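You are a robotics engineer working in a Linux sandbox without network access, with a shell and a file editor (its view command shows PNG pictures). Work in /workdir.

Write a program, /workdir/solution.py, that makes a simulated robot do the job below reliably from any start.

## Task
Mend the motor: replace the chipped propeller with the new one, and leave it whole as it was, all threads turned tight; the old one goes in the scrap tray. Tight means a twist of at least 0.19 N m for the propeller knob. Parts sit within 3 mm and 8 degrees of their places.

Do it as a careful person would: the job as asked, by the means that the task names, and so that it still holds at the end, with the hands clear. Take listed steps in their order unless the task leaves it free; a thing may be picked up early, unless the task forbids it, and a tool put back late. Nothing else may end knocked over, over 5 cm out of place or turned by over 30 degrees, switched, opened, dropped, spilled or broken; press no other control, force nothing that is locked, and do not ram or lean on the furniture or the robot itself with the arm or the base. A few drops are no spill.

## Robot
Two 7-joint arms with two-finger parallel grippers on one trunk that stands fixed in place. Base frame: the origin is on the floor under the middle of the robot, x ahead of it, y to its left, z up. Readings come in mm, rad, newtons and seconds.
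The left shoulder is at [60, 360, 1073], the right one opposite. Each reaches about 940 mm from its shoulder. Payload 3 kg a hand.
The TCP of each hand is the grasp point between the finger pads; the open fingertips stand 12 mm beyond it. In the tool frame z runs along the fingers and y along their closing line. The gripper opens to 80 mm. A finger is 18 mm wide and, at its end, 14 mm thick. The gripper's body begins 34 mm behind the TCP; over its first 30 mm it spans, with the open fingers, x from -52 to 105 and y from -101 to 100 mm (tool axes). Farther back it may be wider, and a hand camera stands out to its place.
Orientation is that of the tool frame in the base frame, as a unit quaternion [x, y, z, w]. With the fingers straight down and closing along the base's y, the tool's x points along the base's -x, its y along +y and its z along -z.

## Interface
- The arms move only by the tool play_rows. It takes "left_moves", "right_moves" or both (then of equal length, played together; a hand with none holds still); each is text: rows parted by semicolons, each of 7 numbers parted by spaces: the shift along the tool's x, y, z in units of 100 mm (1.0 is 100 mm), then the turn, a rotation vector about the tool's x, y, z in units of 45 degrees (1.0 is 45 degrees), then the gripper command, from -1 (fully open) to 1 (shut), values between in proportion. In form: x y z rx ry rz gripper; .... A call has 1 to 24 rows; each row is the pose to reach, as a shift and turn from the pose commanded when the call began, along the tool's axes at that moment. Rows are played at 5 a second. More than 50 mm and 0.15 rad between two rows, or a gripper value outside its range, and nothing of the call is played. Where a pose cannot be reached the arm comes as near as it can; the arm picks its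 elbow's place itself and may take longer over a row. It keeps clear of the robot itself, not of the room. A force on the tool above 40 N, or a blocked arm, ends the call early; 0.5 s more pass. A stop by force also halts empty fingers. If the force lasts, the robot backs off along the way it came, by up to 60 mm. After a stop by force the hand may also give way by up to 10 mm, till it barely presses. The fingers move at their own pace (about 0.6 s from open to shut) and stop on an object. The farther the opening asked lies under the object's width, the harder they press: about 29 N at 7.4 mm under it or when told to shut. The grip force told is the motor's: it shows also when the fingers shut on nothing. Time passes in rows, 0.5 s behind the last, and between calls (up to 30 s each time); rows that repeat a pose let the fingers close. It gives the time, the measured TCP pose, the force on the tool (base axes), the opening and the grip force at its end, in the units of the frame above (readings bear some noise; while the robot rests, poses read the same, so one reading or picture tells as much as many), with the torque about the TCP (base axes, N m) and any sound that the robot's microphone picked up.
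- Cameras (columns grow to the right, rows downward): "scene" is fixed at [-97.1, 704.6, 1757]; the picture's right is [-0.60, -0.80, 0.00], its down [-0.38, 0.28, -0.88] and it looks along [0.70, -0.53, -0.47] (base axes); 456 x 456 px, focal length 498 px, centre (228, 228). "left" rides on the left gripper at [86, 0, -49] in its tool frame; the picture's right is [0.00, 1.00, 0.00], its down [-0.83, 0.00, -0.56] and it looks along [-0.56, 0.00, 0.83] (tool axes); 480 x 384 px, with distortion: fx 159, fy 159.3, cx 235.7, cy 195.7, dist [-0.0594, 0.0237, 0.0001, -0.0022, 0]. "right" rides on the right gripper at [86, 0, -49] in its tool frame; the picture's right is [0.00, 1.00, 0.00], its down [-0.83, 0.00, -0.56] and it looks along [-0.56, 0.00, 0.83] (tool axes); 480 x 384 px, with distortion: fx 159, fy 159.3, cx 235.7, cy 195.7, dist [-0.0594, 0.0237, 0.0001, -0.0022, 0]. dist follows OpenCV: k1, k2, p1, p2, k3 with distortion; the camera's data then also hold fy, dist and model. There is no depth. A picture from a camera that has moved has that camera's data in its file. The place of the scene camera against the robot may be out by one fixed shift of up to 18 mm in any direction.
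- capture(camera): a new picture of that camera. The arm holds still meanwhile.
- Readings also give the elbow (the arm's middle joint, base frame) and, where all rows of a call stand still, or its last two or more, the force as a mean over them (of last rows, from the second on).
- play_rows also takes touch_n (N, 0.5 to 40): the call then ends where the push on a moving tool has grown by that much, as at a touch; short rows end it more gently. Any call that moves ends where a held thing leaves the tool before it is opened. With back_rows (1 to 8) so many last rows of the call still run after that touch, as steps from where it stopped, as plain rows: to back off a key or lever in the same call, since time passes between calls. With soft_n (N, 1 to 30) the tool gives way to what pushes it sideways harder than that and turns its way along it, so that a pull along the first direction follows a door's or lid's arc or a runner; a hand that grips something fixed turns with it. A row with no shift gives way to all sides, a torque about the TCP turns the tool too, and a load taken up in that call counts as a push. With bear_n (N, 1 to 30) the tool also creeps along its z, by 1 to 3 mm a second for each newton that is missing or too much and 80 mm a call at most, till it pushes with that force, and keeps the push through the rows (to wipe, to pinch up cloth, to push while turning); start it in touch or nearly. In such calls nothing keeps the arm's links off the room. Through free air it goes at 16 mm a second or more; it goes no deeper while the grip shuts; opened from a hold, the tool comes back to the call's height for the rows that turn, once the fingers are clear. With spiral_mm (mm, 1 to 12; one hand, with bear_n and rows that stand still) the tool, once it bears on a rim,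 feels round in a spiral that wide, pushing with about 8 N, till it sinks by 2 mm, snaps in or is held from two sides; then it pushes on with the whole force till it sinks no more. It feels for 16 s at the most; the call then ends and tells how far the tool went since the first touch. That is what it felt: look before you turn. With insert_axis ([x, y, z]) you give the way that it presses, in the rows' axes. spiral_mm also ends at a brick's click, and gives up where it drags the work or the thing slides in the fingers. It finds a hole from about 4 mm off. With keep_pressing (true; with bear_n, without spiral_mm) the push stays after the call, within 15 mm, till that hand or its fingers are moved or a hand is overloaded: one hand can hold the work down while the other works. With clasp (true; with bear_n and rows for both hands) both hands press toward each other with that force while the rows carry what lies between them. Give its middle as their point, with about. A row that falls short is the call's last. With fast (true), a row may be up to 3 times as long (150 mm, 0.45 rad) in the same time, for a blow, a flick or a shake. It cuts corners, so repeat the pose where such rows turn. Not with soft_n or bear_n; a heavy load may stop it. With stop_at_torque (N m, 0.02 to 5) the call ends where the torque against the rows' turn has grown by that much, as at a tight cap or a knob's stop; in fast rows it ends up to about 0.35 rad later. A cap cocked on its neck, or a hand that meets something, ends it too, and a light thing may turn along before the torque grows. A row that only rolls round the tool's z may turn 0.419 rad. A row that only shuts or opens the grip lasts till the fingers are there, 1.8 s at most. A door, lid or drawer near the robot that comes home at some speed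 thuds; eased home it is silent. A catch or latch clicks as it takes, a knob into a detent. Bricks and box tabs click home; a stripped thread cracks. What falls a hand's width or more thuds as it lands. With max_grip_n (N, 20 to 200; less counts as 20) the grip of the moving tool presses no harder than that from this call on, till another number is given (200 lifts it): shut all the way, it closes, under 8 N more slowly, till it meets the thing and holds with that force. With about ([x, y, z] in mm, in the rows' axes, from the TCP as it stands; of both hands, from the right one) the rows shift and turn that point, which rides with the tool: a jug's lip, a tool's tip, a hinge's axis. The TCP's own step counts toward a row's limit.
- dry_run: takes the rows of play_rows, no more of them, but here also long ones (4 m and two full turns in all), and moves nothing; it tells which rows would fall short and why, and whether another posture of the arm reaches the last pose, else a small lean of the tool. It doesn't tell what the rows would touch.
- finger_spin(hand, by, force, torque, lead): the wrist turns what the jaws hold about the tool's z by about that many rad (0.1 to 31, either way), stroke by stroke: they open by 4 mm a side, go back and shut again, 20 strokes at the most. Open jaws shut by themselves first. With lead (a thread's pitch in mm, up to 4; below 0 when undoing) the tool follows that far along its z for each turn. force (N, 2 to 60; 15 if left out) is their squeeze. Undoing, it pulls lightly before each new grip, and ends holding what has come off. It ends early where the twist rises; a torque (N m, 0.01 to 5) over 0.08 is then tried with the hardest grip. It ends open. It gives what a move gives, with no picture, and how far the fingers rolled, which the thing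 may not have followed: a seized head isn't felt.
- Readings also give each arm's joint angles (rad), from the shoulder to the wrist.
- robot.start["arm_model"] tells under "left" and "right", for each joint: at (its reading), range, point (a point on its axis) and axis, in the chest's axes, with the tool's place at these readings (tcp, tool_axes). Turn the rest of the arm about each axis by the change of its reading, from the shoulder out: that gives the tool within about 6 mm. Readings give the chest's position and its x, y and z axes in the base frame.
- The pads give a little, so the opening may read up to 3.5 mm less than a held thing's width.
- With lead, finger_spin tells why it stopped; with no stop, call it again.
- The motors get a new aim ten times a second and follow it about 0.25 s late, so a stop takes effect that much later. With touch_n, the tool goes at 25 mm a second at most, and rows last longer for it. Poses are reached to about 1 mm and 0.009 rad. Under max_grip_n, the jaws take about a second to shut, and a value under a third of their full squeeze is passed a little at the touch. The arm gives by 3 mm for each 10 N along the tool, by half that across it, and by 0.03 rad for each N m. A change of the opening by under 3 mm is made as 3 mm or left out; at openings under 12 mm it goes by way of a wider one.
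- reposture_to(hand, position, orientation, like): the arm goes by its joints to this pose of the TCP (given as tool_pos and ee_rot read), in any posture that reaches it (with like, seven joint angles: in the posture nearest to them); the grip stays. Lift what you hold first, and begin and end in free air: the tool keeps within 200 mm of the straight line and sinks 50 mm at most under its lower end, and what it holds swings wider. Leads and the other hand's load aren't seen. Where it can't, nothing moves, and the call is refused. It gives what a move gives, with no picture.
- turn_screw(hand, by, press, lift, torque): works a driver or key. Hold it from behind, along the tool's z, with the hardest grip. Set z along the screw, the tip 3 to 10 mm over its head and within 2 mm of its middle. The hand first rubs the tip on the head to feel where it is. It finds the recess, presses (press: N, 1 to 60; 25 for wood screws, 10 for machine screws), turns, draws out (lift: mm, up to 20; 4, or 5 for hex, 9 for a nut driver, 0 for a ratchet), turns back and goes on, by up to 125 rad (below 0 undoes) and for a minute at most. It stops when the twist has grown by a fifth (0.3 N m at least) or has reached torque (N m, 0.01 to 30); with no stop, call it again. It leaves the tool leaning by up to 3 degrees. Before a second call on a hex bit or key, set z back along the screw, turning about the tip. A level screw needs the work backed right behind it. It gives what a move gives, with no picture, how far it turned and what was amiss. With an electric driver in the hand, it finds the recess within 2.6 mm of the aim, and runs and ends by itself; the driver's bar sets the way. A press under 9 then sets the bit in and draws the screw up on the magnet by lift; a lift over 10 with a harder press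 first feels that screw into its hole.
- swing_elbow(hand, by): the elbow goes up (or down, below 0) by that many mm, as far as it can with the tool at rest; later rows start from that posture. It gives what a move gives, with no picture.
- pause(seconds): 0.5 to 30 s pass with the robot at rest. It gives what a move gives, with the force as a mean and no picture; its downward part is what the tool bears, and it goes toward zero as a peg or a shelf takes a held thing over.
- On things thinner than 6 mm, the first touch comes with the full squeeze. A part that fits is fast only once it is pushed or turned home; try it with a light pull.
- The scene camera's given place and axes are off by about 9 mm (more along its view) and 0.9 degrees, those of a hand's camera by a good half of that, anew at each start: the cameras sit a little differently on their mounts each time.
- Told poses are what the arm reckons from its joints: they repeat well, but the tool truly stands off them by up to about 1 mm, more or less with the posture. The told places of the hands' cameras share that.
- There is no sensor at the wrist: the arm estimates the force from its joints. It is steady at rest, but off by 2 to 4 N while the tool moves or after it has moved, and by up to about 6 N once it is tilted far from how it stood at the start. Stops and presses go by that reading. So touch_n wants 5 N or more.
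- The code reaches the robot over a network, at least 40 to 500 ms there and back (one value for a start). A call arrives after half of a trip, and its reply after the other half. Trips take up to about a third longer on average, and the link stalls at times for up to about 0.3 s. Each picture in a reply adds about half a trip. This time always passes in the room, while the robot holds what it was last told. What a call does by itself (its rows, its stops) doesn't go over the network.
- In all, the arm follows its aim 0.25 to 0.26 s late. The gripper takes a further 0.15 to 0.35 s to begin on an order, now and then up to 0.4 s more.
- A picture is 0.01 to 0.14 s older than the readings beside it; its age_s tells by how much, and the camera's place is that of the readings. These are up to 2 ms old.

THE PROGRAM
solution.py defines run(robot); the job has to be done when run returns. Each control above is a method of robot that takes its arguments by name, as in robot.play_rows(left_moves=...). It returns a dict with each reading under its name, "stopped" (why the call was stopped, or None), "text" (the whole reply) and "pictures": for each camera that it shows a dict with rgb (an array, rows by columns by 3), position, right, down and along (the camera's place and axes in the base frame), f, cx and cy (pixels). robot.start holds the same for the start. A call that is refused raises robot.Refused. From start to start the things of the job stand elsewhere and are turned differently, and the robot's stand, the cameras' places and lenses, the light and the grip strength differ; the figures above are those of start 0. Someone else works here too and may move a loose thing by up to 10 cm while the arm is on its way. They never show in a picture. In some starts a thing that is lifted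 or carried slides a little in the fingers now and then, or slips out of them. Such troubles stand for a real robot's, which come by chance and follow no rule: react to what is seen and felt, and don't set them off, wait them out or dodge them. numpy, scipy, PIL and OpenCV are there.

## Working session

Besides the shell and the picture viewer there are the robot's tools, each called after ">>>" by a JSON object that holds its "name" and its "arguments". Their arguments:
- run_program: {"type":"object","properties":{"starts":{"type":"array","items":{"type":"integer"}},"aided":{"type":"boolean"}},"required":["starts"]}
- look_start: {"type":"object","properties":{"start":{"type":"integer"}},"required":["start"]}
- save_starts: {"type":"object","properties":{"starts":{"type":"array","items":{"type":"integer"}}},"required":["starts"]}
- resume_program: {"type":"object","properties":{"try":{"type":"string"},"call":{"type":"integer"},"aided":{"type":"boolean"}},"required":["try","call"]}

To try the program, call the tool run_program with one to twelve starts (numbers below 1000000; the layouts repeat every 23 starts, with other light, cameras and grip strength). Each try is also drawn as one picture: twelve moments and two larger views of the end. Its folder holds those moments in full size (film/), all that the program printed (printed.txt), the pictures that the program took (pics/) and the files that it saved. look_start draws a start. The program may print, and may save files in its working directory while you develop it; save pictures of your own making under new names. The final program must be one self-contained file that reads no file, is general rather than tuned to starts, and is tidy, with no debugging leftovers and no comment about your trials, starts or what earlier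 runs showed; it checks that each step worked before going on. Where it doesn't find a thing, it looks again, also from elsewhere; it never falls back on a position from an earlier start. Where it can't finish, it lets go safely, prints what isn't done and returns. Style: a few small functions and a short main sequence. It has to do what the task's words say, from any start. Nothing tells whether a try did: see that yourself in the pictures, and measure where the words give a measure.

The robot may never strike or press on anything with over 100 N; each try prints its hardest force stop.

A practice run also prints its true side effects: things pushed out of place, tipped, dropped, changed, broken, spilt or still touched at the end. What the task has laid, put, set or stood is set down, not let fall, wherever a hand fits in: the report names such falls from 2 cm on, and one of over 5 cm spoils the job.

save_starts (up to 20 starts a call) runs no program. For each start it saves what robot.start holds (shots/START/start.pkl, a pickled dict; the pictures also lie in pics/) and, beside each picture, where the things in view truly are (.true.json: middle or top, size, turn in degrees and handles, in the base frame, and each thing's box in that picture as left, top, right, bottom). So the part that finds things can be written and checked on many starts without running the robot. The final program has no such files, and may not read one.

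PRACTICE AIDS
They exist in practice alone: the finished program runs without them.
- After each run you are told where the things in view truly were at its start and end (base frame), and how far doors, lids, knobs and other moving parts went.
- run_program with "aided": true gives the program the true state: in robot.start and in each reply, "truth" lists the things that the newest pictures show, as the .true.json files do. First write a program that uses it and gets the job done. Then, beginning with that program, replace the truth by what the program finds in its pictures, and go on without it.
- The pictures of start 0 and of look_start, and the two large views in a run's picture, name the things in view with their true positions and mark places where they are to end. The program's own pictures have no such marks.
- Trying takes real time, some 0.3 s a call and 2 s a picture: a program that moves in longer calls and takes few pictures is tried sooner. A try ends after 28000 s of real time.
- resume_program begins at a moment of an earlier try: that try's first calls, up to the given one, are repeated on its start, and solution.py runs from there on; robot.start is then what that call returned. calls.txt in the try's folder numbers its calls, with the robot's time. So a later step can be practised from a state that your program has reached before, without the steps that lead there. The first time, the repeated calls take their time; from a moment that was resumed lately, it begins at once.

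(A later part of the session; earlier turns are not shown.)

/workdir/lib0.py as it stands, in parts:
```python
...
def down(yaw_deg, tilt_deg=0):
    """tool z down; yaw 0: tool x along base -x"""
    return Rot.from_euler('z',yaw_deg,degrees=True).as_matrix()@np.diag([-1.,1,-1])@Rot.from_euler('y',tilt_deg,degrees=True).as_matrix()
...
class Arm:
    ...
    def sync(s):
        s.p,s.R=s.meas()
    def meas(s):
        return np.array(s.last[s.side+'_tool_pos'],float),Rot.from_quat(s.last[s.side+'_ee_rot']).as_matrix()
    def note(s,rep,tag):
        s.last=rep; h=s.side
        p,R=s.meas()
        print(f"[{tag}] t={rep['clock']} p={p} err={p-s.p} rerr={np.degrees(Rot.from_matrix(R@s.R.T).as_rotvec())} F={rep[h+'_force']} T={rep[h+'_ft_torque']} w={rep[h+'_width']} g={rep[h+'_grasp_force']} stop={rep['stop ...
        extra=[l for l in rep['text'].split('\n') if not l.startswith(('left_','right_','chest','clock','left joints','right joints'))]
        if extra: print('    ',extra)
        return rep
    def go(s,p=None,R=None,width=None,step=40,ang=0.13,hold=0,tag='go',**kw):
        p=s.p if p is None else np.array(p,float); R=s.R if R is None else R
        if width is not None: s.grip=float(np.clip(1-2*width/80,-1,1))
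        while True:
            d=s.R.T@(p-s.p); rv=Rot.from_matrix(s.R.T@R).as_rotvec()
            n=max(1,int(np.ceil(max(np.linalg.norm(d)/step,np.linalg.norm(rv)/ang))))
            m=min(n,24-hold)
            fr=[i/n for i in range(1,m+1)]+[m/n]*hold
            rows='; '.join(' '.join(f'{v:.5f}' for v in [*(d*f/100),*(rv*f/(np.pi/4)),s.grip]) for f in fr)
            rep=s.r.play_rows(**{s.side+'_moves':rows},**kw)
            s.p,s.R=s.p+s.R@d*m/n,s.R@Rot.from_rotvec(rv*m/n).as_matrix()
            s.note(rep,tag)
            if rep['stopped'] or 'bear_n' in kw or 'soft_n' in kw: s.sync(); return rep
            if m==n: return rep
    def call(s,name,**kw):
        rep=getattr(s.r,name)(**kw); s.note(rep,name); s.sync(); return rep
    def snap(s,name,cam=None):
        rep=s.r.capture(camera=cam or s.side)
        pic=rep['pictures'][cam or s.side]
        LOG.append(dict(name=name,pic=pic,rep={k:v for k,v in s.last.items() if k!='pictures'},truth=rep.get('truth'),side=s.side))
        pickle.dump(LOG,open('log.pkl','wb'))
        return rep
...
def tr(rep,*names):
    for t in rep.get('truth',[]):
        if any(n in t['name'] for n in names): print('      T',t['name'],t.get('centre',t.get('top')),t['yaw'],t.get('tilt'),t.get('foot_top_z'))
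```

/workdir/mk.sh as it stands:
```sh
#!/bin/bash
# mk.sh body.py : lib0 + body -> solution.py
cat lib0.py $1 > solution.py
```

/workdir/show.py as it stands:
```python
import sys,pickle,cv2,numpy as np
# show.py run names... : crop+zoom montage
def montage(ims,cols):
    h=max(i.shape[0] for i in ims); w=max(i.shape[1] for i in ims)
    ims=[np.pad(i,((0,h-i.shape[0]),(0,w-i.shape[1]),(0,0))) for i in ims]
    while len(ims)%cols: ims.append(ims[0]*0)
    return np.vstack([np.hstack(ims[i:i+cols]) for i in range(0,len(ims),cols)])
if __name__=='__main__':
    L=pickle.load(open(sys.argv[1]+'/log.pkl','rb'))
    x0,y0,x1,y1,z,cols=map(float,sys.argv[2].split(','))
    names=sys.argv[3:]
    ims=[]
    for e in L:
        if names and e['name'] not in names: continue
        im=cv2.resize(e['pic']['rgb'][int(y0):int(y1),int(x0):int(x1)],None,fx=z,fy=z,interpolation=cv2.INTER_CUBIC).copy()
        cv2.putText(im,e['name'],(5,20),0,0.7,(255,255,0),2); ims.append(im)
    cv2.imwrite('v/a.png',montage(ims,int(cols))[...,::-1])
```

>>> {"name": "run_program", "arguments": {"starts": [8], "aided": true}}

```text
start 8: the program ran to its end; ended at 225 s after 18 calls; force stops 0; side effects: none; picture: runs/004_start8/film.png
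truly, at the start (base frame, mm): new propeller middle [536.0, 385.0, 760.0], turned 134.0 degrees; anode washer middle [676.0, 90.0, 1008.0], turned -84.0 degrees; propeller knob middle [677.0, 87.0, 1022.0], turned -84.0 degrees; chipped propeller middle [676.0, 90.0, 983.0], turned -84.0 degrees; scrap tray top [629.0, -203.0, 744.0], turned -95.0 degrees
truly, at the end (base frame, mm): new propeller middle [536.0, 385.0, 760.0], turned 134.0 degrees; anode washer middle [676.0, 90.0, 1008.0], turned -84.0 degrees; propeller knob middle [676.0, 87.0, 1028.0], turned -88.0 degrees; chipped propeller middle [676.0, 90.0, 983.0], turned -84.0 degrees; scrap tray top [629.0, -203.0, 744.0], turned -95.0 degrees; propeller leaflet middle [900.0, 293.0, 873.0], turned -79.0 degrees; scrap tray middle [629.0, -203.0, 754.0], turned -95.0 degrees
n force', 'right_ft_torque', 'right_width', 'right_grasp_force', 'right_joint angles', 'right_elbow', 'chest position', 'chest axes', 'fingers rolled', 'strokes', 'truth', 'pictures'])
      T anode washer [676.0, 90.0, 1008.0] -84.0 0 [1003.0, 1013.0]
      T propeller knob [676.0, 87.0, 1023.0] -89.0 0 [1015.0, 1031.0]
      T chipped propeller [676.0, 90.0, 983.0] -84.0 0 [963.0, 1003.0]
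[finger_spin] t=81.1 p=[ 677.2   87.5 1028.2] err=[ 0.1 -0.1  1. ] rerr=[-0.    0.    0.23] F=[-0.8, 3.4, -1.6] T=[-0.24, 0.04, -0.1] w=54.3 g=0.1 stop=None pics=[]
     ['fingers rolled: -6.283', 'strokes: 3']
      T anode washer [676.0, 90.0, 1008.0] -84.0 0 [1003.0, 1013.0]
      T propeller knob [676.0, 87.0, 1024.0] -89.0 0 [1016.0, 1032.0]
      T chipped propeller [676.0, 90.0, 983.0] -84.0 0 [963.0, 1003.0]
[finger_spin] t=116.5 p=[ 676.7   87.7 1029. ] err=[-0.5  0.2  0.8] rerr=[ 0.   -0.11 -0.11] F=[-0.8, 2.8, -2.1] T=[-0.23, 0.05, -0.03] w=54.3 g=0.0 stop=None pics=[]
     ['fingers rolled: -6.283', 'strokes: 3']
      T anode washer [676.0, 90.0, 1008.0] -84.0 0 [1003.0, 1013.0]
      T propeller knob [676.0, 87.0, 1025.0] -89.0 0 [1017.0, 1033.0]
      T chipped propeller [676.0, 90.0, 983.0] -84.0 0 [963.0, 1003.0]
[finger_spin] t=152.3 p=[ 677.4   87.4 1029.8] err=[ 0.7 -0.3  0.8] rerr=[ 0.34 -0.23  0.12] F=[-0.7, 2.6, -1.8] T=[-0.23, -0.04, -0.14] w=54.3 g=0.0 stop=None pics=[]
     ['fingers rolled: -6.283', 'strokes: 3']
      T anode washer [676.0, 90.0, 1008.0] -84.0 0 [1003.0, 1013.0]
      T propeller knob [676.0, 87.0, 1026.0] -89.0 0 [1018.0, 1034.0]
      T chipped propeller [676.0, 90.0, 983.0] -84.0 0 [963.0, 1003.0]
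[finger_spin] t=188.3 p=[ 676.9   87.8 1030.9] err=[-0.5  0.4  1.1] rerr=[ 0.11 -0.12  0.57] F=[-1.1, 1.6, -1.9] T=[-0.08, 0.0, -0.04] w=54.3 g=0.1 stop=None pics=[]
     ['fingers rolled: -6.283', 'strokes: 3']
      T anode washer [676.0, 90.0, 1008.0] -84.0 0 [1003.0, 1013.0]
      T propeller knob [676.0, 87.0, 1027.0] -88.0 0 [1019.0, 1035.0]
      T chipped propeller [676.0, 90.0, 983.0] -84.0 0 [963.0, 1003.0]
[finger_spin] t=224.1 p=[ 676.3   87.4 1032. ] err=[-0.6 -0.4  1.1] rerr=[0.57 0.   0.35] F=[-1.1, 3.1, -1.5] T=[-0.16, -0.03, -0.12] w=54.3 g=0.1 stop=None pics=[]
     ['fingers rolled: -6.283', 'strokes: 3']
      T anode washer [676.0, 90.0, 1008.0] -84.0 0 [1003.0, 1013.0]
      T propeller knob [676.0, 87.0, 1028.0] -88.0 0 [1020.0, 1036.0]
      T chipped propeller [676.0, 90.0, 983.0] -84.0 0 [963.0, 1003.0]
```

```bash
cd /workdir; head -8 runs/004_start8/printed.txt | cut -c1-250; tail -3 runs/004_start8/calls.txt; python3 show.py runs/004_start8 140,180,340,320,3,2 a b s0 s5
cat > e3.py <<'E'
def run(robot):
    A=Arm(robot,'left')
    for i in range(8):
        r=A.call('finger_spin',hand='left',by=-6.28,force=30,lead=-1.0)
        tr(r,'knob')
        if r['left_grasp_force']>5: break
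    tr(A.snap('a'),'knob')
E
./mk.sh e3.py
```

```text
[go] t=2.6 p=[ 676.1   90.2 1080.1] err=[0.1 0.2 0.1] rerr=[0.11 0.   0.11] F=[-0.5, 2.4, -0.4] T=[-0.18, -0.01, 0.02] w=60.1 g=0.0 stop=None pics=[]
[go] t=4.5 p=[ 676.2   90.1 1025.7] err=[ 0.2  0.1 -0.3] rerr=[0. 0. 0.] F=[1.5, 2.0, 0.0] T=[-0.16, 0.14, -0.11] w=60.1 g=0.0 stop=None pics=[]
[go] t=7.0 p=[ 676.3   87.9 1025.7] err=[ 0.3 -2.1 -0.3] rerr=[-0.23 -0.11  0.  ] F=[5.2, -3.5, -0.1] T=[-0.22, 0.14, -0.11] w=35.9 g=34.0 stop=None pics=[]
      T propeller knob [677.0, 87.0, 1022.0] -85.0 0 [1014.0, 1030.0]
[go] t=9.9 p=[ 676.3   87.8 1025.7] err=[ 0.3 -2.2 -0.3] rerr=[-0.23 -0.11  0.  ] F=[1.1, 2.5, -0.1] T=[-0.18, 0.15, -0.14] w=49.9 g=0.2 stop=None pics=[]
[finger_spin] t=45.2 p=[ 677.1   87.6 1027.2] err=[ 1.1 -2.4  1.2] rerr=[ 0.   -0.11  0.11] F=[1.4, 3.7, -2.3] T=[-0.25, 0.29, -0.06] w=55.4 g=0.1 stop=None pics=[]
     ['fingers rolled: -6.283', 'strokes: 3']
clock: 45.2
16 188.6 s capture
17 224.1 s finger_spin
18 224.4 s capture
```

View /workdir/v/a.png

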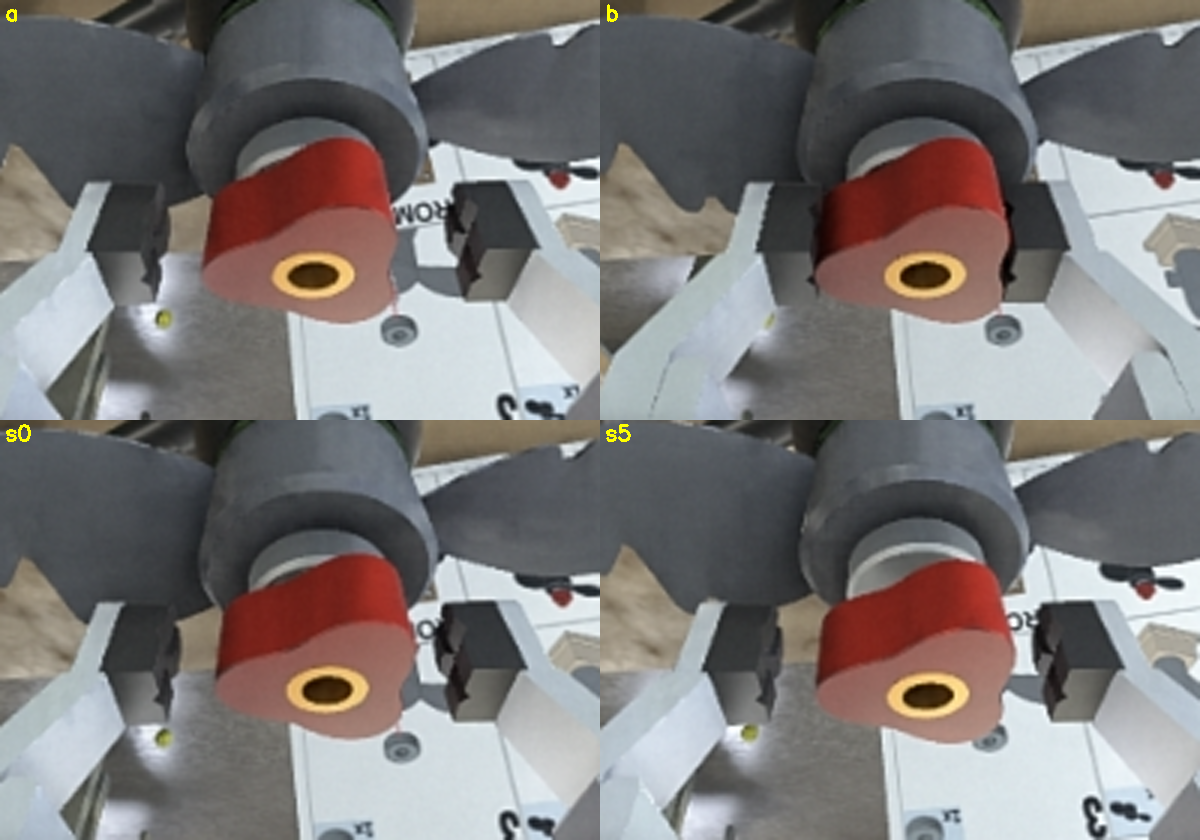

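>>> {"name": "resume_program", "arguments": {"try": "004_start8", "call": 17, "aided": true}}

```text
start 8: the program ran to its end; ended at 244 s after 2 calls; force stops 0; side effects: prop knob is still touched; picture: runs/005_start8/film.png
truly, at the start (base frame, mm): new propeller middle [536.0, 385.0, 760.0], turned 134.0 degrees; anode washer middle [676.0, 90.0, 1008.0], turned -84.0 degrees; propeller knob middle [677.0, 87.0, 1022.0], turned -84.0 degrees; chipped propeller middle [676.0, 90.0, 983.0], turned -84.0 degrees; scrap tray top [629.0, -203.0, 744.0], turned -95.0 degrees
truly, at the end (base frame, mm): new propeller middle [536.0, 385.0, 760.0], turned 134.0 degrees; anode washer middle [676.0, 90.0, 1008.0], turned -84.0 degrees; propeller knob middle [673.0, 90.0, 1034.0], turned 172.0 degrees; chipped propeller middle [676.0, 90.0, 983.0], turned -84.0 degrees; scrap tray top [629.0, -203.0, 744.0], turned -95.0 degrees; propeller leaflet middle [900.0, 293.0, 873.0], turned -79.0 degrees; scrap tray middle [629.0, -203.0, 754.0], turned -95.0 degrees
[finger_spin] t=243.6 p=[ 673.4   90.1 1038.5] err=[-2.8  2.7  6.5] rerr=[-0.5  -1.37 80.29] F=[-0.3, 1.9, -4.7] T=[-0.13, 0.04, -0.14] w=35.4 g=30.1 stop=it has come off its thread and is still held pics=[]
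     ['fingers rolled: -4.538', 'strokes: 2', 'stopped: it has come off its thread and is still held']
      T propeller knob [673.0, 90.0, 1034.0] 172.0 2 [1025.0, 1043.0]
      T propeller knob [673.0, 90.0, 1034.0] 172.0 2 [1025.0, 1043.0]
```

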